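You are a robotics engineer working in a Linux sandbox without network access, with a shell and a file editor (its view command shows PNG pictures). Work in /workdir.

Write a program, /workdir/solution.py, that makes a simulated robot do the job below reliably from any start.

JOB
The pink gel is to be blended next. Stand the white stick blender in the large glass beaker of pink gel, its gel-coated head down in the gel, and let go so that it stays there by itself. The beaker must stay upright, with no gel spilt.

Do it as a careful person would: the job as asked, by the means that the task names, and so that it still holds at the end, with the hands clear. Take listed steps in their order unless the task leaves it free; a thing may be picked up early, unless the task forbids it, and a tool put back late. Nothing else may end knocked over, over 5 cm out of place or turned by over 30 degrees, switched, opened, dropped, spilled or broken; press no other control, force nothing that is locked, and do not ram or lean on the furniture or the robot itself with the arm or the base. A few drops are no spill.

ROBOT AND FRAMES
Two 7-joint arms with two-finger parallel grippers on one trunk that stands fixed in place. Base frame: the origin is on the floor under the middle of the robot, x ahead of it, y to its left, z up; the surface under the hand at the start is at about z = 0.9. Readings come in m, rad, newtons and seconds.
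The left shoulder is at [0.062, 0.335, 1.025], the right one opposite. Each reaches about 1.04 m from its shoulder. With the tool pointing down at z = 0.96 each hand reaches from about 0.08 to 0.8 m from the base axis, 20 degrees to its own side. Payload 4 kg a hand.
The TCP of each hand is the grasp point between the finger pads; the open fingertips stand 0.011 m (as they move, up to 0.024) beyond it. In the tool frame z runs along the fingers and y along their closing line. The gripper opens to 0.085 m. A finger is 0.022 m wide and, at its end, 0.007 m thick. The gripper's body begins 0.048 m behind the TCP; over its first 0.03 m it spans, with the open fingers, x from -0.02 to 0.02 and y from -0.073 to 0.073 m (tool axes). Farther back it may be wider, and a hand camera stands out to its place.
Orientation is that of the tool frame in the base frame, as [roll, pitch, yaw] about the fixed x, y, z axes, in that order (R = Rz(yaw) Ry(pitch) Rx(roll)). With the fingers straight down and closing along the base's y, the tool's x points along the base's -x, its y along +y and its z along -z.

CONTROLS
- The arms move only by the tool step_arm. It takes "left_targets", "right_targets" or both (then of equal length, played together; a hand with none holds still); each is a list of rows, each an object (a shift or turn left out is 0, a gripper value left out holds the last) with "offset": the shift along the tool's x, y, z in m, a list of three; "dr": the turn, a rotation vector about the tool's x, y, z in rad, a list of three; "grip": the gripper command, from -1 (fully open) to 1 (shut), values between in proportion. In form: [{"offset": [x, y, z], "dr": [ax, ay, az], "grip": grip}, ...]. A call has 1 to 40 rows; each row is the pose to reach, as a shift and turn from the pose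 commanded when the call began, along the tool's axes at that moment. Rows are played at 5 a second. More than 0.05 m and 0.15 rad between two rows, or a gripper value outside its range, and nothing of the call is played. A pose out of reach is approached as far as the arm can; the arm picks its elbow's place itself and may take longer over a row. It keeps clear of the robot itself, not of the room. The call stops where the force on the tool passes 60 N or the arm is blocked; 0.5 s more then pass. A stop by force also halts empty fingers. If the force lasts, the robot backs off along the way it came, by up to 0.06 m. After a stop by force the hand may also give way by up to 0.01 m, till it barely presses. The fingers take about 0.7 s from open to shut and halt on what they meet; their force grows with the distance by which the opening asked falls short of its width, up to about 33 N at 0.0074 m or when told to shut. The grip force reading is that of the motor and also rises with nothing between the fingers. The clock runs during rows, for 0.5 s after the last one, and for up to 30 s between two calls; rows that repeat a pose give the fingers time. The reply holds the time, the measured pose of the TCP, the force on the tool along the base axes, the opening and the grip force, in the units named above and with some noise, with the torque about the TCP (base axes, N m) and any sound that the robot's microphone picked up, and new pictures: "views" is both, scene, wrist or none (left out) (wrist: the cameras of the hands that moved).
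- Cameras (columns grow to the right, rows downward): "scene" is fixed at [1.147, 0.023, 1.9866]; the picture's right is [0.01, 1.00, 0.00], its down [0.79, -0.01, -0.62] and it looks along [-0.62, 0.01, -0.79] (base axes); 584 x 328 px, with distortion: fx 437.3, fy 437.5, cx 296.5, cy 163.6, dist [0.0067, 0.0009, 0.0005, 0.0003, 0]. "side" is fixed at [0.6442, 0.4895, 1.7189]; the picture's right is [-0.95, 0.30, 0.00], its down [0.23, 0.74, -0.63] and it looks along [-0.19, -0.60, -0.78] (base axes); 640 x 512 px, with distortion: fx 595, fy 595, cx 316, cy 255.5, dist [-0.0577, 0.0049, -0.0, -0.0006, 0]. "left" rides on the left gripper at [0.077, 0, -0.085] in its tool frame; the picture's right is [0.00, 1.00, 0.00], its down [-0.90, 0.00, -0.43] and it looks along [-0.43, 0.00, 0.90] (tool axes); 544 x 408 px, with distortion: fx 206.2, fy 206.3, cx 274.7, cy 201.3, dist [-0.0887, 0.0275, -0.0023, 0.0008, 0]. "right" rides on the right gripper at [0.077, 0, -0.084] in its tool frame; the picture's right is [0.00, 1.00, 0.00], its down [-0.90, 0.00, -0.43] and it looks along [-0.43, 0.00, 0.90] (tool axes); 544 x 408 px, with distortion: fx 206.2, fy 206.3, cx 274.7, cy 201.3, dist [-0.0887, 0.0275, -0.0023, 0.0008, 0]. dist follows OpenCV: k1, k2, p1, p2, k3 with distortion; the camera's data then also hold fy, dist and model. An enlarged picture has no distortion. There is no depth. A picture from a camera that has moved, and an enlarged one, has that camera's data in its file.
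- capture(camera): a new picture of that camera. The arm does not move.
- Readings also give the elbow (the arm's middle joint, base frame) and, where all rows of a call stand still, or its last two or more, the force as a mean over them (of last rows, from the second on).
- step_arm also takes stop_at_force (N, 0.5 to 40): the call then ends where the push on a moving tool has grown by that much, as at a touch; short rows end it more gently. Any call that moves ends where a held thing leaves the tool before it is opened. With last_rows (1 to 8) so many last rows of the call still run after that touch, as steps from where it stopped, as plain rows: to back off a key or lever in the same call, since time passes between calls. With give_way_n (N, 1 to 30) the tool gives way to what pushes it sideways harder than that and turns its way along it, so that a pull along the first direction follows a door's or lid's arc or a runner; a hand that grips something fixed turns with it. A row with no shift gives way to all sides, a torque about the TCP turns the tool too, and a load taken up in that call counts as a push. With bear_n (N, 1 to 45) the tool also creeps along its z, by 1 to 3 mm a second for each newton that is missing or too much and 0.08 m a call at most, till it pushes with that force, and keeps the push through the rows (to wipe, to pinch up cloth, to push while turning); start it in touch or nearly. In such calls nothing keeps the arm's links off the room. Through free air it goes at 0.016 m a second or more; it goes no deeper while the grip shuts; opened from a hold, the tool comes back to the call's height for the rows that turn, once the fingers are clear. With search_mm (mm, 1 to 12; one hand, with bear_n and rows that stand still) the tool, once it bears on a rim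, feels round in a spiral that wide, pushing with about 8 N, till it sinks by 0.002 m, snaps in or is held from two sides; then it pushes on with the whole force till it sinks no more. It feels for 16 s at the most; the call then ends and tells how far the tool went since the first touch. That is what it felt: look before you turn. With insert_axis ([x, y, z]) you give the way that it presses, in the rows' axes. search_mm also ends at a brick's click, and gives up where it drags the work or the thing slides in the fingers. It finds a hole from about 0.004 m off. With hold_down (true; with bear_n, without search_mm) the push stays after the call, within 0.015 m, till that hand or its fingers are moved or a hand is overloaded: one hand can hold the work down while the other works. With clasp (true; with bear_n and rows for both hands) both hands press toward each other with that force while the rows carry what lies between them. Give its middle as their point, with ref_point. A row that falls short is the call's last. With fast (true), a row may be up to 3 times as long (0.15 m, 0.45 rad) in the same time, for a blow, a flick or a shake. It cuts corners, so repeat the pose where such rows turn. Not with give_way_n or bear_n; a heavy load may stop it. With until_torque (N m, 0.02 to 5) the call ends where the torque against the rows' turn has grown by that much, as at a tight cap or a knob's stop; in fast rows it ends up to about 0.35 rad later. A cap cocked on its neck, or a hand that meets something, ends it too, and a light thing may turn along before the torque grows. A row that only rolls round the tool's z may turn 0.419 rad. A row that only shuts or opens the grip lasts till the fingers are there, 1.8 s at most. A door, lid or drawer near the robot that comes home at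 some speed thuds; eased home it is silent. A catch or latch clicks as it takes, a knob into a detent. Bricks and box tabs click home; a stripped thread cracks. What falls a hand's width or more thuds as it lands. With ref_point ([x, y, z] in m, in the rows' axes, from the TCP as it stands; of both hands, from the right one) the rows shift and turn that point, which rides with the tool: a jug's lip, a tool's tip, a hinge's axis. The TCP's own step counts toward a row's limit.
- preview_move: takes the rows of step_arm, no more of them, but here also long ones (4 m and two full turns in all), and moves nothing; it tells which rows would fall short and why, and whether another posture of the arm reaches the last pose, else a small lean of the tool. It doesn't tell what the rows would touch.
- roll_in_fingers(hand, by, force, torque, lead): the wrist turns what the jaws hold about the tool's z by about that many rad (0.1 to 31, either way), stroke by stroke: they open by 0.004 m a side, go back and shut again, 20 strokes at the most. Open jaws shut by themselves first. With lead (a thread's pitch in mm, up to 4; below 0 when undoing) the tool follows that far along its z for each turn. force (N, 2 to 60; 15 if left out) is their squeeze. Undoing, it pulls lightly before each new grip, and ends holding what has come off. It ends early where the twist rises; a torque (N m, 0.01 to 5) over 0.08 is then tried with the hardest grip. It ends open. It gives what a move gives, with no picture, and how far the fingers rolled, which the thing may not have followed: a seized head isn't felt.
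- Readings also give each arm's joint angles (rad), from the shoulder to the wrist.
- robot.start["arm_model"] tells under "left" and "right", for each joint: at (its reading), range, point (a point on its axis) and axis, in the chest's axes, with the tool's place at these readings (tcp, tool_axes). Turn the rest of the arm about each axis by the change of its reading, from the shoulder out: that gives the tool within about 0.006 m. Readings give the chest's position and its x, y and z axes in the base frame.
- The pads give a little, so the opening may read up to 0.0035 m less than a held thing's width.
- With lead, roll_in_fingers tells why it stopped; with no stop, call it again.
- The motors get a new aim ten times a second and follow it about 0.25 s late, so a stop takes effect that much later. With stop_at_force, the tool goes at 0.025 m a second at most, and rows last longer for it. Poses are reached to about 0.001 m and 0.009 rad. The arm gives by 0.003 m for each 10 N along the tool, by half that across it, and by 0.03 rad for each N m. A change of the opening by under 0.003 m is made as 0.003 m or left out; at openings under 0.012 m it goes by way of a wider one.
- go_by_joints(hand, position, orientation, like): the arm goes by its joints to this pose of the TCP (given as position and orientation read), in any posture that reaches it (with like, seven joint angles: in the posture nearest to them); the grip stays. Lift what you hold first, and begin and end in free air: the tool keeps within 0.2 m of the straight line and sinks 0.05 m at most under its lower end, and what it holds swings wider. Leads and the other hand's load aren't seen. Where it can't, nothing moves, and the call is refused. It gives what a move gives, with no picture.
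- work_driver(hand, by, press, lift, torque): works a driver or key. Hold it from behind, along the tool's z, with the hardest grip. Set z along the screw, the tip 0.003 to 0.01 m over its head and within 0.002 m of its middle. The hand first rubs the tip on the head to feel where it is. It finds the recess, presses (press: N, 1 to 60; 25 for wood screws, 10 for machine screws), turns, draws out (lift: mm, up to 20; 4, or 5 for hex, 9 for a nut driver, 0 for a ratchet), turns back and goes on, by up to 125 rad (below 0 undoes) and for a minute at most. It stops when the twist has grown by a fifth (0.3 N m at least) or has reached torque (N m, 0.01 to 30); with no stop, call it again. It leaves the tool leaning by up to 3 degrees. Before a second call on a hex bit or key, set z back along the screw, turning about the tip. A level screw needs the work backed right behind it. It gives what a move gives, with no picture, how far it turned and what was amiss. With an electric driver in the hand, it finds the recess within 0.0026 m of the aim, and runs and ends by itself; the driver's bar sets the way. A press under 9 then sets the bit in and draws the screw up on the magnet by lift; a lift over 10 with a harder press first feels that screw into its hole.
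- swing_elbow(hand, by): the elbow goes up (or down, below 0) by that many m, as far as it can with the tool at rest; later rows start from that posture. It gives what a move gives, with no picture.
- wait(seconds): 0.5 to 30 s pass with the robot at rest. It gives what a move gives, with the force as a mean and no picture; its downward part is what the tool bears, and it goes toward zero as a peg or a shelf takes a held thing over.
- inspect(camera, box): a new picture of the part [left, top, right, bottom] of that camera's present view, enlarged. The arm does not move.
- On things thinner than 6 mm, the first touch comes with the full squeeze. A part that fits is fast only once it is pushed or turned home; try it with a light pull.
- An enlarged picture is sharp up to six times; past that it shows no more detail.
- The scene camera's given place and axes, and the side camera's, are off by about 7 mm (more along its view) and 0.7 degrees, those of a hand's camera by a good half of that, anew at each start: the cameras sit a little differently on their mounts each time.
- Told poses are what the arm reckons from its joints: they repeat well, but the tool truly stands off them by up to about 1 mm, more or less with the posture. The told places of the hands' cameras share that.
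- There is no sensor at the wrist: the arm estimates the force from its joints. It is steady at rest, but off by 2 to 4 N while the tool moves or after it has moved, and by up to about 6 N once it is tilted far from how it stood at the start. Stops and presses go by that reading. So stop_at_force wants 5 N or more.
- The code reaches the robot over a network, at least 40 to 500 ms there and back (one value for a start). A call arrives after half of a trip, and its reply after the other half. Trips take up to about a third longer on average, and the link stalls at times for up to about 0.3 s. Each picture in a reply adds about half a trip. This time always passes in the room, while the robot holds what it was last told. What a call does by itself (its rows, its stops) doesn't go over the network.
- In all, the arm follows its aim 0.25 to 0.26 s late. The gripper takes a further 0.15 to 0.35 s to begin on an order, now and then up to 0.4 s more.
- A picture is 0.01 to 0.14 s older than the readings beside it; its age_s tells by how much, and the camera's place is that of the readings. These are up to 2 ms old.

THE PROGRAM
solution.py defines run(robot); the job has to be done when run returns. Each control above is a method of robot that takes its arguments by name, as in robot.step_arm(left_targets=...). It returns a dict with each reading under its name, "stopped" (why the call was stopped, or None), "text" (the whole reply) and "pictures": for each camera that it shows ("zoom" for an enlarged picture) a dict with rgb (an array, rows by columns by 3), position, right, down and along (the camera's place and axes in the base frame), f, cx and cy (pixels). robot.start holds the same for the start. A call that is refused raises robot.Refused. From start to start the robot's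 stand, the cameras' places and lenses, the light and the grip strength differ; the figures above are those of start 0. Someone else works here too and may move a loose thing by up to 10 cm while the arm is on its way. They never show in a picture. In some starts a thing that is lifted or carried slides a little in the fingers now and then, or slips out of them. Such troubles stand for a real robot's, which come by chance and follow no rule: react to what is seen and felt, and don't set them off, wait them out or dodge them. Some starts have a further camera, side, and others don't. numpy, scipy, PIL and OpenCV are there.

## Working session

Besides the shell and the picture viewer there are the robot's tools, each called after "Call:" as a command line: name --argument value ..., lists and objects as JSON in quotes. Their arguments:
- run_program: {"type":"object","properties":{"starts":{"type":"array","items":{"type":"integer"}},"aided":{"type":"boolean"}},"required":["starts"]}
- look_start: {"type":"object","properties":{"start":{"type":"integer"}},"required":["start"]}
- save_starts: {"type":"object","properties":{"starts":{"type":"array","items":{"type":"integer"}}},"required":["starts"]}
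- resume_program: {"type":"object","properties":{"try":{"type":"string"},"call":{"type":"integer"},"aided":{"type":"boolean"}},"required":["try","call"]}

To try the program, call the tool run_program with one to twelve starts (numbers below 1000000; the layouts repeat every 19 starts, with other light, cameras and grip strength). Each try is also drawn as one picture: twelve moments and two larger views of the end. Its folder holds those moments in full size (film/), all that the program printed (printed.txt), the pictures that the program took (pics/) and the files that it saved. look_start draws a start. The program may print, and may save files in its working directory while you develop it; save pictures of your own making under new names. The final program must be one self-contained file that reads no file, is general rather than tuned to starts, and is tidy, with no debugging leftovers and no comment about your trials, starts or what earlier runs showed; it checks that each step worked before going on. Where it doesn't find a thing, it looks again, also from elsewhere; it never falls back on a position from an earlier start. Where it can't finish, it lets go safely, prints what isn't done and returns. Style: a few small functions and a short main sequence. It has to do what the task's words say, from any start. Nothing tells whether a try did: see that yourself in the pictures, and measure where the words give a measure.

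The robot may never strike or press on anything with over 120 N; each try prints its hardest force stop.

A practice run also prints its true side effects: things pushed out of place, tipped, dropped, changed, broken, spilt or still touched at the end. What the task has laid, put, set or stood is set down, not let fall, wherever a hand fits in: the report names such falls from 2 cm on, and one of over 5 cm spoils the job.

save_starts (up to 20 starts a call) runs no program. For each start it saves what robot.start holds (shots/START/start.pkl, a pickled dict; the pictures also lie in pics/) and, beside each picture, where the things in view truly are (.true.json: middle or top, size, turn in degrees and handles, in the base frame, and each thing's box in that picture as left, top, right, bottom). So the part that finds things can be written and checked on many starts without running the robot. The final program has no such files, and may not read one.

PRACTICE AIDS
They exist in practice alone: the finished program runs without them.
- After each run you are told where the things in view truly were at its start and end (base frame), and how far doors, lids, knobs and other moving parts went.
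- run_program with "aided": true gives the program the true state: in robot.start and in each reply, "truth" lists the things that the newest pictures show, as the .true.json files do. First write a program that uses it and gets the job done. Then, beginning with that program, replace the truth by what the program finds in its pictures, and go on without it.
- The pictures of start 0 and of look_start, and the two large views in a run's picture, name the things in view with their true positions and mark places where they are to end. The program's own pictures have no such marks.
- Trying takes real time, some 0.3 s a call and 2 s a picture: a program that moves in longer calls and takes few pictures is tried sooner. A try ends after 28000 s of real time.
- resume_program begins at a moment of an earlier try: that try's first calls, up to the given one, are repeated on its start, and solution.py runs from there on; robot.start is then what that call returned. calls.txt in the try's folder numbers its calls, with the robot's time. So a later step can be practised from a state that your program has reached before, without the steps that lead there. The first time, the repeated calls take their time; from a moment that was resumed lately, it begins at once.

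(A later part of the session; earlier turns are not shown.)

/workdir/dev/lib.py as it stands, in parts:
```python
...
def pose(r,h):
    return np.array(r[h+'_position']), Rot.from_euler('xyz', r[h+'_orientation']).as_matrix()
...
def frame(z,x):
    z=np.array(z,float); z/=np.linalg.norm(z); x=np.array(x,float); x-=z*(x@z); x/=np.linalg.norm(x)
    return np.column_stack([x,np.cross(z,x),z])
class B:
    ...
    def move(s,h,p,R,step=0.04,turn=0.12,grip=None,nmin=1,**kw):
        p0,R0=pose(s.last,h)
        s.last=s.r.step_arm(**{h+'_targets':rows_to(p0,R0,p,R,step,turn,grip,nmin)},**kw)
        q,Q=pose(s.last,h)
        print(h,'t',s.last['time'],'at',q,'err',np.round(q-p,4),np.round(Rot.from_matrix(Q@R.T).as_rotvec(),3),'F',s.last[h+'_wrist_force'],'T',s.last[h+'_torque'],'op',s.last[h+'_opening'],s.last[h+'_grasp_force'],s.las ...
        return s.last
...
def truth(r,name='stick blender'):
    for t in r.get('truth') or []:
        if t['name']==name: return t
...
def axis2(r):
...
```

```bash
cd /workdir; cut -c1-280 runs/007_start10/log.txt; echo; cut -c1-250 runs/007_start4/log.txt | head -14; echo; grep -E "^left|play" runs/006_start4/printed.txt | head -5 | cut -c1-250;  grep -E "^left|play" runs/006_start10/printed.txt | head -5 | cut -c1-250
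```

```text
right t 2.6 at [ 0.2499 -0.3303  1.2798] err [-0.0001 -0.0003 -0.0002] [ 0.005 -0.004  0.002] F [-0.7, 3.3, 0.1] T [-0.53, -0.12, -0.12] op 0.0851 0.0 None J [1.395, -0.74, 0.353, 1.487, 0.38, 1.873, 3.06] elbow [0.0159, -0.609, 1.3371]
      LOOK park t 2.6 [0.394 0.084 0.931] [ 0.15   0.989 -0.   ] beaker ([0.6, -0.006, 0.97], 90.0, 0) inhand [-0.0552 -0.08    0.2931] [-0.15   0.989 -0.   ]
left t 6.0 at [0.3842 0.0226 1.091 ] err [-0.0005 -0.0001  0.    ] [ 0.005  0.003 -0.002] F [0.3, 1.2, -1.8] T [-0.12, -0.01, -0.07] op 0.0851 0.1 None J [0.663, 0.333, -0.138, 1.312, 0.047, 1.504, 0.923] elbow [0.1711, 0.2499, 1.4229]
      LOOK survey t 6.0 [0.394 0.084 0.931] [ 0.15   0.989 -0.   ] beaker ([0.6, -0.006, 0.97], 90.0, 0) inhand [-0.0614 -0.001   0.1603] [-1.     0.002  0.005]
left t 8.0 at [ 0.3793 -0.0177  0.9906] err [ 0.0006 -0.0009 -0.0004] [-0.002 -0.001  0.   ] F [-1.7, -0.5, -0.8] T [0.11, -0.21, -0.12] op 0.0851 0.0 None J [0.721, 0.438, -0.157, 1.484, 0.07, 1.223, 0.833] elbow [0.1972, 0.217, 1.406]
      LOOK hover t 8.0 [0.394 0.084 0.931] [ 0.15   0.989 -0.   ] beaker ([0.6, -0.006, 0.97], 90.0, 0) inhand [-0.1029  0.0008  0.0594] [-1.    -0.    -0.002]
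left t 11.5 at [ 0.3787 -0.0168  0.9308] err [-0.      0.     -0.0002] [-0.002 -0.001  0.002] F [0.2, -0.1, -0.2] T [0.11, 0.09, -0.05] op 0.0851 0.1 None J [0.738, 0.494, -0.129, 1.599, 0.07, 1.052, 0.833] elbow [0.2111, 0.2002, 1.3961]
      LOOK down t 11.5 [0.394 0.084 0.931] [ 0.15   0.989 -0.   ] beaker ([0.6, -0.006, 0.97], 90.0, 0) inhand [-0.102  -0.0002 -0.0004] [-1.    -0.002 -0.002]
grip 0.0525 24.3
play t 20.2 [0.3872 0.0318 1.196 ] [-0.0005 -0.0107 -0.0305] stopped in row 27 (left hand): the held thing left the tool; the commanded pose is now the measured one [-1.4, 0.7, 0.6] 0.0413 [-0.168, 0.232, -0.225, 1.82, -1.201, 1.492, 2.042]
LOST stopped in row 27 (left hand): the held thing left the tool; the commanded pose is now the measured one 0.0413 20.2
None

right t 2.3 at [ 0.2501 -0.33    1.2795] err [ 0.0001  0.     -0.0005] [ 0.003 -0.002  0.005] F [-1.2, -1.8, 0.2] T [0.39, -0.03, 0.04] op 0.0852 0.1 None J [1.396, -0.738, 0.356, 1.485, 0.379, 1.874, 3.061] elbow [0.0169, -0.6081, 1.338]
      LOOK park t 2.3 [0.394 0.084 0.931] [ 0.15   0.989 -0.   ] beaker ([0.6, -0.006, 0.97], 90.0, 0) inhand [-0.046  -0.0592  0.2919] [-0.148  0.989 -0.001]
left t 5.4 at [0.3847 0.0228 1.0905] err [-0.      0.0001 -0.0005] [ 0.004 -0.002 -0.001] F [0.1, -0.7, 0.6] T [0.18, -0.04, -0.07] op 0.0852 0.0 None J [0.719, 0.325, -0.056, 1.321, 0.023, 1.496, 0.948] elbow [0.1639, 0.246, 1.424]
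      LOOK survey t 5.4 [0.394 0.084 0.931] [ 0.15   0.989 -0.   ] beaker ([0.6, -0.006, 0.97], 90.0, 0) inhand [-0.0613  0.0003  0.1597] [-1.     0.001  0.004]
left t 6.9 at [ 0.3786 -0.0176  0.9912] err [-0.0001 -0.0008  0.0002] [-0.     0.006  0.005] F [-1.3, -0.9, 1.1] T [0.02, -0.12, 0.01] op 0.0852 0.1 None J [0.798, 0.433, -0.038, 1.482, 0.012, 1.229, 0.878] elbow [0.1869, 0.207, 1.407]
      LOOK hover t 6.9 [0.394 0.084 0.931] [ 0.15   0.989 -0.   ] beaker ([0.6, -0.006, 0.97], 90.0, 0) inhand [-0.1028 -0.0009  0.0601] [-1.    -0.005 -0.001]
left t 10.0 at [ 0.3786 -0.0168  0.9308] err [-0.0001  0.     -0.0002] [-0.002 -0.001 -0.003] F [0.3, -0.4, 1.3] T [0.17, 0.12, -0.02] op 0.0852 0.1 None J [0.794, 0.49, -0.047, 1.602, 0.026, 1.049, 0.876] elbow [0.202, 0.1929, 1.396]
      LOOK down t 10.0 [0.394 0.084 0.931] [ 0.15   0.989 -0.   ] beaker ([0.6, -0.006, 0.97], 90.0, 0) inhand [-0.102   0.0002 -0.0004] [-1.     0.003 -0.002]
grip 0.0524 44.7
play t 19.5 [0.3875 0.0426 1.2259] [-0.0002  0.0001 -0.0006] None [-0.6, -1.9, -10.7] 0.0524 [-0.15, 0.321, -0.126, 1.934, -1.422, 1.686, 2.257]
      LOOK upright t 19.5 [0.386 0.042 1.124] [-0.    0.01 -1.  ] beaker ([0.6, -0.006, 0.97], 90.0, 0) inhand [-0.1019  0.0013  0.001 ] [-1.     0.001 -0.008]
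left t 22.1 at [0.3866 0.0427 1.3455] err [-0.0011  0.0002  0.0005] [ 0.    -0.    -0.005] F [-2.1, 0.0, -10.3] T [0.2, -0.18, 0.36] op 0.0524 45.0 None J [-0.176, -0.318, -0.182, 2.136, -1.765, 1.086, 1.857] elbow [-0.0721, 0.312, 1.424]
left t 25.7 at [0.6007 0.0029 1.3459] err [0.0007 0.0024 0.0009] [-0.002 -0.004  0.006] F [-1.4, -1.6, -10.1] T [0.3, -0.31, 0.18] op 0.0524 44.1 None J [-0.073, 0.229, -0.281, 1.646, -1.773, 0.866, 1.97] elbow [0.1531, 0.3421, 1.435]
right t 27.1 at [ 0.3595 -0.2399  1.3003] err [-0.0001  0.      0.0003] [-0.002  0.006  0.001] F [-1.4, -2.3, -1.7] T [0.47, -0.32, -0.14] op 0.0852 0.1 None J [1.763, -0.862, 0.379, 1.679, 0.735, 1.454, 2.768] elbow [0.127, -0.6411, 1.3001]

left t 5.7 at [ 0.3787 -0.0166  1.0102] err [-0.      0.0002 -0.0008] [ 0.004 -0.002  0.004] F [-1.8, -0.2, -0.4] T [-0.05, -0.23, 0.01] op 0.0852 0.0 None J [0.792, 0.417, -0.054, 1.443, 0.028, 1.281, 0.869] elbow [0.1839, 0.2131, 1.4101]
left t 7.0 at [ 0.3784 -0.017   0.932 ] err [-0.0003 -0.0002  0.001 ] [-0.003  0.006 -0.007] F [-0.2, -1.2, 2.7] T [0.1, -0.04, -0.06] op 0.0852 0.4 None J [0.803, 0.49, -0.028, 1.595, 0.009, 1.058, 0.895] elbow [0.2011, 0.1911, 1.3962]
left t 8.9 at [ 0.3789 -0.0169  0.9316] err [ 0.0002 -0.0001  0.0006] [ 0.003  0.005 -0.002] F [-0.7, -0.7, 4.5] T [0.25, 0.16, -0.16] op 0.0524 44.1 None J [0.806, 0.494, -0.026, 1.59, 0.012, 1.063, 0.887] elbow [0.2019, 0.1901, 1.3949]
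play t 12.0 [ 0.3783 -0.005   1.0072] [-0.0304 -0.0682 -0.1948] stopped in row 5 (left hand): the held thing left the tool; the commanded pose is now the measured one [-1.1, -2.1, -0.1] 0.0 [0.618, 0.309, -0.089, 1.644, -0.176, 1.061, 1.073]
left t 17.6 at [0.4092 0.0636 1.3401] err [0.0005 0.0004 0.0001] [-0.    -0.001  0.002] F [-2.2, 0.4, 0.0] T [0.07, -0.16, 0.14] op 0.0 36.1 None J [1.299, -0.475, 0.278, 2.225, -1.082, -0.504, 1.162] elbow [0.0141, 0.5152, 1.4]
left t 6.2 at [ 0.3786 -0.0171  1.0106] err [-0.0001 -0.0003 -0.0004] [0.    0.002 0.002] F [0.4, 0.6, -0.4] T [-0.16, 0.07, -0.05] op 0.0851 0.0 None J [0.737, 0.422, -0.134, 1.438, 0.056, 1.285, 0.845] elbow [0.191, 0.2189, 1.409]
left t 7.9 at [ 0.379  -0.016   0.9308] err [ 0.0003  0.0008 -0.0002] [ 0.     0.002 -0.001] F [-1.9, 1.1, -0.4] T [-0.18, -0.25, -0.09] op 0.0851 0.0 None J [0.73, 0.497, -0.14, 1.595, 0.073, 1.056, 0.834] elbow [0.213, 0.2009, 1.395]
left t 10.7 at [ 0.3789 -0.0168  0.9316] err [0.0002 0.     0.0006] [0.002 0.001 0.   ] F [-1.2, 2.0, -0.2] T [0.12, 0.01, 0.06] op 0.0525 23.8 None J [0.733, 0.497, -0.138, 1.592, 0.075, 1.059, 0.829] elbow [0.2119, 0.2001, 1.3952]
play t 15.1 [0.3798 0.0015 1.0477] [-0.0289 -0.0617 -0.1543] stopped in row 7 (left hand): the held thing left the tool; the commanded pose is now the measured one [-1.0, 0.2, -0.9] 0.0 [0.403, 0.241, -0.232, 1.649, -0.284, 1.08, 1.152]
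left t 20.7 at [0.4087 0.0636 1.3402] err [-0.      0.0004  0.0002] [0.003 0.004 0.004] F [-2.5, 4.2, 0.9] T [0.21, -0.2, -0.46] op 0.0 19.2 None J [-0.045, -0.499, -0.379, 2.203, -2.154, 0.377, 2.002] elbow [-0.143, 0.327, 1.3929]
```

View /workdir/runs/007_start10/film.png

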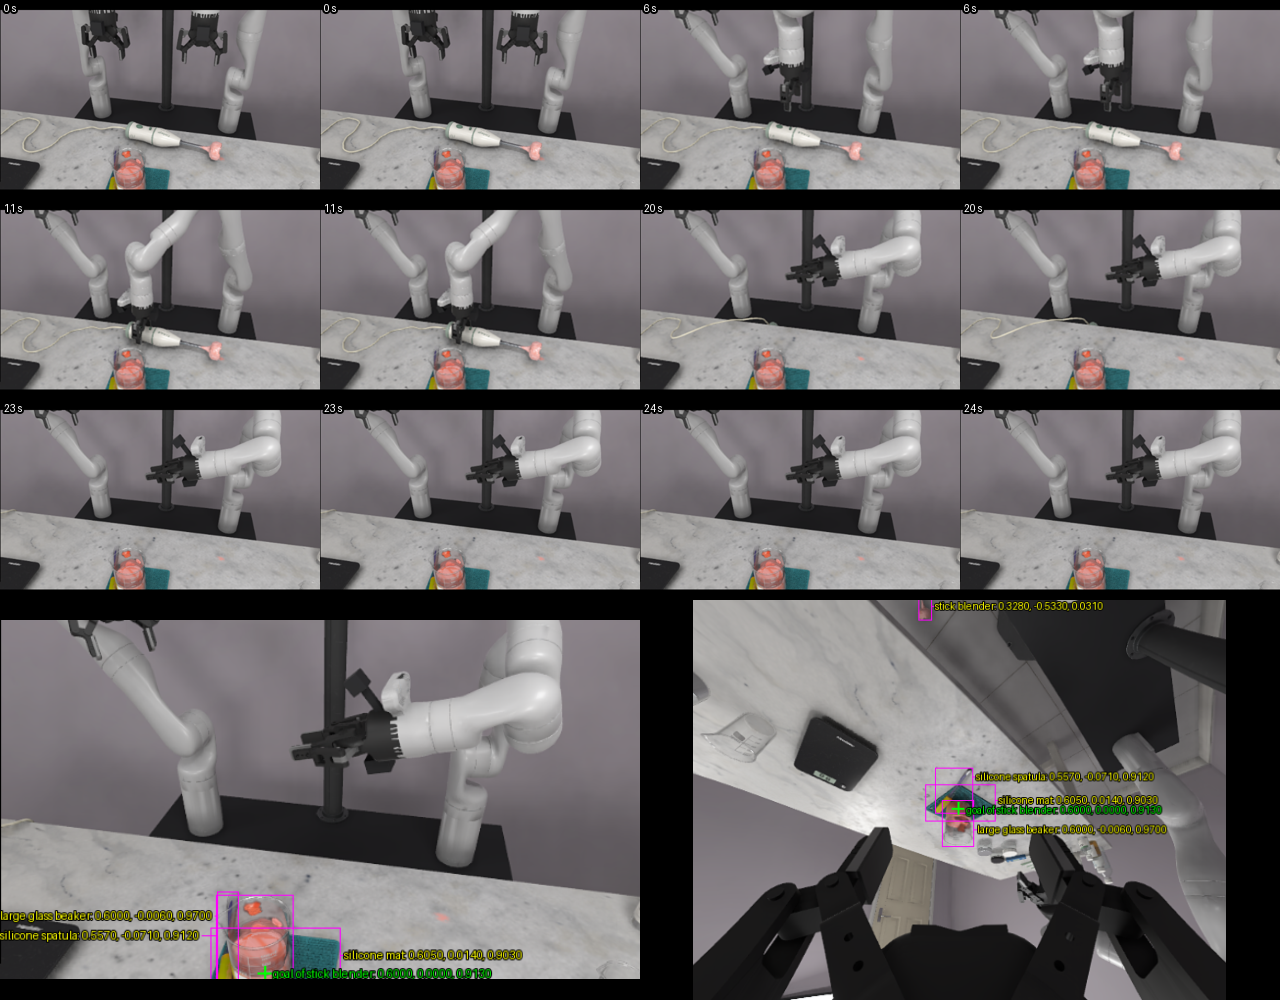

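```bash
cd /workdir; for s in 4 2 13; do grep LOOK runs/007_start$s/log.txt | sed -E 's/LOOK ([a-z]+) t ([0-9.]+).*inhand/\1 \2/' | tail -7; echo; done
cat > dev/exp2.py <<'EOF'
import builtins
LOG=open('log.txt','w')
def print(*a,**k): builtins.print(*a,**k,file=LOG,flush=True)
def say(*a): builtins.print(*a); print(*a)
def run(robot):
    b=B(robot)
    def look(tag=''):
        for cam in ('left','scene','right'):
            r=robot.capture(camera=cam); got=axis2(r)
            if got: break
        if not got: print('LOOK none'); return None
        p,R=pose(b.last,'left'); c,a=got; ai=R.T@a; ci=R.T@(c-p); s=-ci@ai
        print('LOOK',tag,'t',b.last['time'],'tcpz',p[2],'c',c,'s %.4f dz %.4f pitch %.1f'%(s,(ci+s*ai)[2],np.degrees(np.arcsin(ai[2]))),'op',b.last['left_opening'],b.last['left_grasp_force'],b.last['left_wrist_force'][2],truth(r)['foot_top_z'])
        return got
    def held():
        if b.last['left_opening']<0.0505 or b.last['stopped']:
            say('LOST',b.last['stopped'],b.last['left_opening'],b.last['time']); robot.wait(seconds=2); say(look('lost')); return False
        return True
    c,a=axis2(robot.start)
    b.move('right',[0.25,-0.33,1.28],frame([0.35,0.35,-1],[-1,-1,0]))
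    S=-0.076
    R=frame([0,0,-1],-a); g=c+a*S; g[2]=0.931
    b.move('left',g+[0,0,0.08],R); c2,a2=look()
    if np.linalg.norm(c2-c)>0.003: say('MOVED',c2-c,a2); return
    b.move('left',g,R,step=0.02)
    b.last=robot.step_arm(left_targets=[{'grip':-0.08}]*6); say('grip',b.last['left_opening'],b.last['left_grasp_force']); look('g')
    for h in (0.015,0.03,0.05,0.08,0.12):
        b.move('left',g+[0,0,h],R,step=0.01); look('lift')
        if not held(): return
    for th in (20,40,60,75,90):
        t=np.radians(th)
        p=g+0.06*a*th/90+[0,0,0.12+0.17*np.sin(t)]
        b.move('left',p,R@Rot.from_rotvec([0,t,0]).as_matrix(),step=0.02,turn=0.08); look('turn')
        if not held(): return
    Rv=frame([np.cos(-1.05),np.sin(-1.05),0],[0,0,1])
    b.move('left',[p[0]+0.05,p[1],1.32],Rv,step=0.02); look('up')
    if not held(): return
    b.move('left',[p[0]+0.1,p[1],1.32],Rv,step=0.02); c,a=look('fw')
    if not held(): return
    say('end tilt',np.degrees(np.arccos(-a[2])))
EOF
cat dev/lib.py dev/exp2.py > solution.py
```

```text
      upright 19.5 [-0.1019  0.0013  0.001 ] [-1.     0.001 -0.008]
      over 27.1 [-0.1018  0.0017  0.0007] [-1.     0.001 -0.004]
      x 27.1 [-0.1008  0.0017  0.0007] [-1.     0.001 -0.004]
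      x 28.6 [-0.102   0.0016  0.0007] [-1.     0.001 -0.005]
      x 34.7 [-0.1018  0.0015  0.0008] [-1.     0.001 -0.005]
      bottom 37.7 [-0.1016  0.001   0.0002] [-1.     0.002 -0.005]
      end 44.2 [-0.1025  0.0011  0.1195] [-1.     0.003 -0.006]

      upright 22.1 [-0.1036 -0.0013  0.0082] [-0.998 -0.006  0.065]
      over 31.4 [-0.1035 -0.0007  0.0083] [-0.998  0.004  0.066]
      x 31.4 [-0.1035 -0.0007  0.0083] [-0.998  0.004  0.066]
      x 35.2 [-0.1034 -0.0014  0.0084] [-0.998  0.004  0.066]
      x 41.9 [-0.1032 -0.0008  0.0089] [-0.998  0.003  0.066]
      bottom 45.4 [-0.1038 -0.0014  0.0092] [-0.998  0.002  0.065]
      end 53.5 [-0.1033 -0.0007  0.1299] [-0.998  0.008  0.065]

      upright 23.3 [-0.1033 -0.0008  0.0037] [-1.    -0.003  0.02 ]
      over 32.0 [-0.1035 -0.0004  0.0039] [-1.     0.     0.014]
      x 32.0 [-0.1035 -0.0004  0.0039] [-1.     0.     0.014]
      x 36.1 [-0.1032  0.0004  0.0041] [-1.    -0.     0.016]
      x 43.7 [-1.037e-01 -1.000e-04  3.000e-03] [-1.    -0.     0.014]
      bottom 47.4 [-0.1038  0.0002  0.0033] [-1.     0.001  0.016]
      end 55.9 [-1.031e-01 -1.000e-04  1.236e-01] [-1.     0.002  0.014]
```

Call:
run_program --starts '[4,10,6,9]' --aided true

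```text
start 4: the program ran to its end; ended at 27 s after 30 calls; force stops 0; side effects: blender is still touched; picture: runs/008_start4/film.png
truly, at the start (base frame, m): stick blender middle [0.394, 0.084, 0.931], turned 171.0 degrees; large glass beaker middle [0.6, -0.006, 0.97], turned 90.0 degrees; blender speed switch middle [0.383, 0.011, 0.961], slid to 0.0 (shut 0.0, open 0.013); blender run button middle [0.376, -0.032, 0.96], slid to -0.0 (shut 0.0, open 0.003); beater disc middle [0.42, 0.251, 0.931], turned to -0.0 degrees (shut 0.0, open 360.0); silicone spatula middle [0.557, -0.071, 0.912], turned 16.0 degrees; silicone mat middle [0.605, 0.014, 0.903], turned 92.0 degrees; blender cord middle [0.437, -0.463, 0.908]
truly, at the end (base frame, m): stick blender middle [0.492, 0.067, 1.244], turned -150.0 degrees; large glass beaker middle [0.6, -0.006, 0.97], turned 90.0 degrees; blender speed switch middle [0.477, 0.092, 1.319], slid to -0.0 (shut 0.0, open 0.013); blender run button middle [0.477, 0.091, 1.362], slid to -0.0 (shut 0.0, open 0.003); beater disc middle [0.493, 0.067, 1.075], turned to 0.0 degrees (shut 0.0, open 360.0); blender cord middle [0.496, -0.331, 1.163]; silicone mat middle [0.605, 0.014, 0.903], turned 92.0 degrees; silicone spatula middle [0.557, -0.071, 0.912], turned 16.0 degrees
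truly, parts that move: blender speed switch slides from 0 (shut) to 13 (open) mm: 0 at the start, 0 to 0 on the way, -0 at the end; blender run button slides from 0 (shut) to 3 (open) mm: -0 at the start, -0 to -0 on the way, -0 at the end; beater disc turns from 0 (shut) to 360 (open) degrees: -0 at the start, -0 to -0 on the way, 0 at the end
grip 0.058 44.3
end tilt 0.0

start 10: the program ran to its end; ended at 33 s after 30 calls; force stops 0; side effects: blender is still touched; picture: runs/008_start10/film.png
truly, at the start (base frame, m): stick blender middle [0.394, 0.084, 0.931], turned 171.0 degrees; large glass beaker middle [0.6, -0.006, 0.97], turned 90.0 degrees; blender run button middle [0.376, -0.032, 0.96], slid to -0.0 (shut 0.0, open 0.003); blender speed switch middle [0.383, 0.011, 0.961], slid to 0.0 (shut 0.0, open 0.013); beater disc middle [0.42, 0.251, 0.931], turned to -0.0 degrees (shut 0.0, open 360.0); silicone spatula middle [0.557, -0.071, 0.912], turned 16.0 degrees; silicone mat middle [0.605, 0.014, 0.903], turned 92.0 degrees
truly, at the end (base frame, m): stick blender middle [0.492, 0.069, 1.246], turned -150.0 degrees; large glass beaker middle [0.6, -0.006, 0.97], turned 90.0 degrees; blender speed switch middle [0.477, 0.095, 1.32], slid to -0.0 (shut 0.0, open 0.013); blender run button middle [0.477, 0.094, 1.364], slid to -0.0 (shut 0.0, open 0.003); beater disc middle [0.494, 0.071, 1.077], turned to -0.0 degrees (shut 0.0, open 360.0); blender cord middle [0.498, -0.328, 1.163]; silicone mat middle [0.605, 0.014, 0.903], turned 92.0 degrees; silicone spatula middle [0.557, -0.071, 0.912], turned 16.0 degrees
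truly, parts that move: blender run button slides from 0 (shut) to 3 (open) mm: -0 at the start, -0 to -0 on the way, -0 at the end; blender speed switch slides from 0 (shut) to 13 (open) mm: 0 at the start, 0 to 0 on the way, -0 at the end; beater disc turns from 0 (shut) to 360 (open) degrees: -0 at the start, -0 to -0 on the way, -0 at the end
grip 0.0584 23.7
end tilt 0.8102306720431766

start 6: the program ran to its end; ended at 31 s after 30 calls; force stops 0; side effects: blender is still touched; blender key is still touched; picture: runs/008_start6/film.png
truly, at the start (base frame, m): stick blender middle [0.444, 0.084, 0.931], turned 171.0 degrees; large glass beaker middle [0.65, -0.006, 0.97], turned 90.0 degrees; blender run button middle [0.426, -0.032, 0.96], slid to -0.0 (shut 0.0, open 0.003); blender speed switch middle [0.433, 0.011, 0.961], slid to 0.0 (shut 0.0, open 0.013); beater disc middle [0.47, 0.251, 0.931], turned to -0.0 degrees (shut 0.0, open 360.0); silicone spatula middle [0.607, -0.071, 0.912], turned 16.0 degrees
truly, at the end (base frame, m): stick blender middle [0.558, 0.04, 1.244], turned -150.0 degrees; large glass beaker middle [0.65, -0.006, 0.97], turned 90.0 degrees; blender speed switch middle [0.527, 0.092, 1.297], slid to -0.0 (shut 0.0, open 0.013); blender run button middle [0.518, 0.109, 1.336], slid to -0.0 (shut 0.0, open 0.003); beater disc middle [0.597, -0.027, 1.094], turned to 0.0 degrees (shut 0.0, open 360.0); blender cord middle [0.53, -0.299, 1.163]; silicone mat middle [0.655, 0.014, 0.903], turned 92.0 degrees; silicone spatula middle [0.607, -0.071, 0.912], turned 16.0 degrees
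truly, parts that move: blender run button slides from 0 (shut) to 3 (open) mm: -0 at the start, -0 to -0 on the way, -0 at the end; blender speed switch slides from 0 (shut) to 13 (open) mm: 0 at the start, 0 to 0 on the way, -0 at the end; beater disc turns from 0 (shut) to 360 (open) degrees: -0 at the start, -0 to -0 on the way, 0 at the end
grip 0.0581 22.9
end tilt 27.403993256789633

start 9: the program ran to its end; ended at 19 s after 12 calls; force stops 0; side effects: blender is still touched; picture: runs/008_start9/film.png
truly, at the start (base frame, m): stick blender middle [0.444, 0.084, 0.931], turned 171.0 degrees; large glass beaker middle [0.65, -0.006, 0.97], turned 90.0 degrees; blender run button middle [0.426, -0.032, 0.96], slid to -0.0 (shut 0.0, open 0.003); blender speed switch middle [0.433, 0.011, 0.961], slid to 0.0 (shut 0.0, open 0.013); silicone spatula middle [0.607, -0.071, 0.912], turned 16.0 degrees
truly, at the end (base frame, m): stick blender middle [0.444, 0.087, 0.931], turned 172.0 degrees; large glass beaker middle [0.65, -0.006, 0.97], turned 90.0 degrees; blender speed switch middle [0.434, 0.013, 0.961], slid to 0.0 (shut 0.0, open 0.013); blender run button middle [0.428, -0.03, 0.96], slid to -0.0 (shut 0.0, open 0.003); silicone spatula middle [0.607, -0.071, 0.912], turned 16.0 degrees; silicone mat middle [0.655, 0.014, 0.903], turned 92.0 degrees
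truly, parts that move: blender run button slides from 0 (shut) to 3 (open) mm: -0 at the start, -0 to -0 on the way, -0 at the end; blender speed switch slides from 0 (shut) to 13 (open) mm: 0 at the start, 0 to 0 on the way, 0 at the end
grip 0.0583 31.4
LOST None 0.0484 14.8
(array([0.444, 0.087, 0.931]), array([ 0.140021  ,  0.99014853, -0.        ]))
```

```bash
cd /workdir; for s in 4 10 6 9; do echo == $s; grep -E "LOOK|LOST" runs/008_start$s/log.txt | cut -c1-170; done
```

```text
== 4
LOOK  t 5.3 tcpz 1.0102 c [0.394 0.084 0.931] s -0.0758 dz 0.0792 pitch 0.2 op 0.0852 0.0 1.5 [0.9, 0.962]
LOOK g t 9.2 tcpz 0.9316 c [0.394 0.084 0.931] s -0.0758 dz 0.0006 pitch -0.1 op 0.058 44.3 2.3 [0.9, 0.962]
LOOK lift t 10.3 tcpz 0.9454 c [0.394 0.084 0.945] s -0.0763 dz 0.0004 pitch -0.3 op 0.058 45.1 -9.1 [0.913, 0.977]
LOOK lift t 11.4 tcpz 0.9616 c [0.394 0.085 0.961] s -0.0770 dz 0.0006 pitch 0.1 op 0.058 44.9 -8.6 [0.929, 0.993]
LOOK lift t 12.6 tcpz 0.9808 c [0.394 0.085 0.98 ] s -0.0770 dz 0.0008 pitch 0.2 op 0.058 44.6 -7.8 [0.949, 1.012]
LOOK lift t 14.1 tcpz 1.0114 c [0.394 0.085 1.011] s -0.0769 dz 0.0004 pitch 0.2 op 0.058 44.5 -9.0 [0.979, 1.042]
LOOK lift t 15.6 tcpz 1.051 c [0.393 0.085 1.05 ] s -0.0765 dz 0.0002 pitch 0.2 op 0.058 44.7 -10.0 [1.017, 1.082]
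LOOK turn t 17.3 tcpz 1.1088 c [0.395 0.092 1.082] s -0.0762 dz 0.0017 pitch -0.2 op 0.058 44.6 -9.0 [0.993, 1.172]
LOOK turn t 19.1 tcpz 1.1603 c [0.395 0.093 1.111] s -0.0760 dz 0.0009 pitch -0.4 op 0.058 44.8 -9.4 [0.971, 1.25]
LOOK turn t 20.8 tcpz 1.1982 c [0.393 0.085 1.131] s -0.0766 dz 0.0014 pitch 0.0 op 0.058 44.8 -10.1 [0.959, 1.303]
LOOK turn t 22.4 tcpz 1.214 c [0.392 0.076 1.14 ] s -0.0761 dz 0.0023 pitch -0.2 op 0.058 45.0 -9.7 [0.958, 1.322]
LOOK turn t 23.9 tcpz 1.2218 c [0.39  0.067 1.145] s -0.0768 dz 0.0023 pitch -0.4 op 0.058 44.9 -12.1 [0.965, 1.326]
LOOK up t 25.9 tcpz 1.3195 c [0.441 0.066 1.243] s -0.0765 dz 0.0015 pitch -0.1 op 0.058 45.1 -10.9 [1.063, 1.423]
LOOK fw t 27.2 tcpz 1.3211 c [0.492 0.067 1.244] s -0.0771 dz 0.0011 pitch 0.0 op 0.058 44.8 -9.5 [1.064, 1.425]
== 10
LOOK  t 5.7 tcpz 1.0106 c [0.394 0.084 0.931] s -0.0766 dz 0.0796 pitch -0.1 op 0.0851 0.0 0.3 [0.9, 0.962]
LOOK g t 10.0 tcpz 0.9321 c [0.394 0.084 0.931] s -0.0753 dz 0.0011 pitch 0.0 op 0.0584 23.7 -0.1 [0.9, 0.962]
LOOK lift t 11.6 tcpz 0.9453 c [0.395 0.083 0.944] s -0.0753 dz 0.0013 pitch -0.3 op 0.0584 23.6 -8.8 [0.912, 0.976]
LOOK lift t 13.0 tcpz 0.9614 c [0.395 0.083 0.96 ] s -0.0753 dz 0.0022 pitch -0.2 op 0.0584 23.9 -8.9 [0.928, 0.993]
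LOOK lift t 14.4 tcpz 0.9805 c [0.395 0.083 0.979] s -0.0750 dz 0.0015 pitch 0.1 op 0.0584 24.3 -9.5 [0.948, 1.011]
LOOK lift t 16.2 tcpz 1.011 c [0.395 0.083 1.01 ] s -0.0753 dz 0.0010 pitch 0.1 op 0.0584 24.1 -9.2 [0.979, 1.041]
LOOK lift t 18.2 tcpz 1.0513 c [0.395 0.083 1.05 ] s -0.0751 dz 0.0013 pitch -0.1 op 0.0584 23.6 -9.1 [1.018, 1.081]
LOOK turn t 20.3 tcpz 1.1094 c [0.396 0.092 1.082] s -0.0753 dz 0.0019 pitch -0.0 op 0.0584 23.9 -9.1 [0.992, 1.173]
LOOK turn t 22.3 tcpz 1.1601 c [0.396 0.092 1.11 ] s -0.0764 dz 0.0017 pitch -0.3 op 0.0584 23.7 -8.8 [0.971, 1.25]
LOOK turn t 24.3 tcpz 1.1972 c [0.395 0.085 1.131] s -0.0756 dz 0.0012 pitch 0.2 op 0.0584 23.9 -9.5 [0.96, 1.303]
LOOK turn t 26.2 tcpz 1.2153 c [0.394 0.076 1.142] s -0.0756 dz 0.0006 pitch 0.2 op 0.0584 23.2 -8.3 [0.96, 1.324]
LOOK turn t 28.0 tcpz 1.2211 c [0.393 0.067 1.145] s -0.0761 dz 0.0009 pitch -0.1 op 0.0584 24.2 -8.4 [0.965, 1.326]
LOOK up t 30.4 tcpz 1.3195 c [0.443 0.068 1.244] s -0.0755 dz 0.0008 pitch 0.0 op 0.0584 23.5 -8.7 [1.063, 1.424]
LOOK fw t 32.7 tcpz 1.3216 c [0.492 0.07  1.246] s -0.0756 dz 0.0002 pitch -0.1 op 0.0584 24.3 -8.5 [1.066, 1.426]
== 6
LOOK  t 5.7 tcpz 1.0102 c [0.444 0.084 0.931] s -0.0760 dz 0.0792 pitch 0.2 op 0.0853 0.1 -0.7 [0.9, 0.962]
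LOOK g t 9.8 tcpz 0.9313 c [0.444 0.084 0.931] s -0.0765 dz 0.0003 pitch -0.3 op 0.0581 22.9 0.2 [0.9, 0.962]
LOOK lift t 11.1 tcpz 0.9458 c [0.444 0.086 0.942] s -0.0776 dz -0.0008 pitch 3.4 op 0.0581 23.3 -9.9 [0.9, 0.984]
LOOK lift t 12.5 tcpz 0.9616 c [0.444 0.086 0.953] s -0.0786 dz -0.0008 pitch 6.9 op 0.0581 22.9 -9.2 [0.9, 1.006]
LOOK lift t 13.8 tcpz 0.9806 c [0.444 0.086 0.967] s -0.0795 dz -0.0023 pitch 11.7 op 0.0581 22.7 -10.7 [0.9, 1.033]
LOOK lift t 15.6 tcpz 1.0117 c [0.444 0.085 0.989] s -0.0802 dz -0.0038 pitch 19.3 op 0.0581 22.7 -9.1 [0.9, 1.077]
LOOK lift t 17.3 tcpz 1.051 c [0.444 0.083 1.018] s -0.0820 dz -0.0046 pitch 27.1 op 0.0581 22.6 -9.1 [0.907, 1.129]
LOOK turn t 19.2 tcpz 1.1084 c [0.443 0.082 1.053] s -0.0812 dz -0.0049 pitch 27.0 op 0.0581 23.0 -11.8 [0.9, 1.205]
LOOK turn t 21.1 tcpz 1.1599 c [0.442 0.071 1.087] s -0.0811 dz -0.0044 pitch 27.4 op 0.0581 22.7 -11.1 [0.909, 1.265]
LOOK turn t 23.0 tcpz 1.1987 c [0.44  0.057 1.117] s -0.0820 dz -0.0047 pitch 27.3 op 0.0581 22.5 -9.9 [0.935, 1.298]
LOOK turn t 24.8 tcpz 1.2149 c [0.437 0.045 1.133] s -0.0828 dz -0.0039 pitch 27.2 op 0.0581 23.0 -14.0 [0.951, 1.316]
LOOK turn t 26.5 tcpz 1.2205 c [0.435 0.035 1.145] s -0.0825 dz -0.0041 pitch 27.1 op 0.0581 22.9 -12.6 [0.971, 1.319]
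LOOK up t 29.4 tcpz 1.3216 c [0.508 0.039 1.246] s -0.0824 dz -0.0047 pitch 27.2 op 0.0581 22.9 -10.8 [1.072, 1.42]
LOOK fw t 30.9 tcpz 1.3199 c [0.558 0.039 1.244] s -0.0828 dz -0.0046 pitch 27.4 op 0.0581 22.7 -11.7 [1.07, 1.419]
== 9
LOOK  t 6.2 tcpz 1.0104 c [0.444 0.084 0.931] s -0.0763 dz 0.0794 pitch -0.0 op 0.0851 0.1 1.2 [0.9, 0.962]
LOOK g t 10.9 tcpz 0.9319 c [0.444 0.084 0.931] s -0.0752 dz 0.0009 pitch -0.2 op 0.0583 31.4 0.1 [0.9, 0.962]
LOOK lift t 12.6 tcpz 0.9464 c [0.444 0.083 0.945] s -0.0758 dz 0.0014 pitch -0.0 op 0.0583 32.0 -8.2 [0.914, 0.977]
LOOK lift t 14.8 tcpz 0.9679 c [0.444 0.087 0.931] s -0.0797 dz 0.0369 pitch 0.1 op 0.0484 5.9 5.2 [0.9, 0.962]
LOST None 0.0484 14.8
LOOK lost t 14.8 tcpz 0.9679 c [0.444 0.087 0.931] s -0.0797 dz 0.0369 pitch 0.1 op 0.0484 5.9 5.2 [0.9, 0.962]
```

```bash
cd /workdir; python3 -c "
import pickle,cv2,numpy as np
D=pickle.load(open('runs/007_start2/data.pkl','rb'))
ks=['survey_left','surveyz_left','hover_left','over_left','over_right','overz_right','overb_right','bottomz_right','end_left']
ims=[cv2.resize(D[k]['pic']['rgb'][:,:,::-1],(544,408)) for k in ks]
cv2.imwrite('pics/e.png',np.vstack([np.hstack(ims[i:i+3]) for i in (0,3,6)]))
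"
```

```text
(no output)
```

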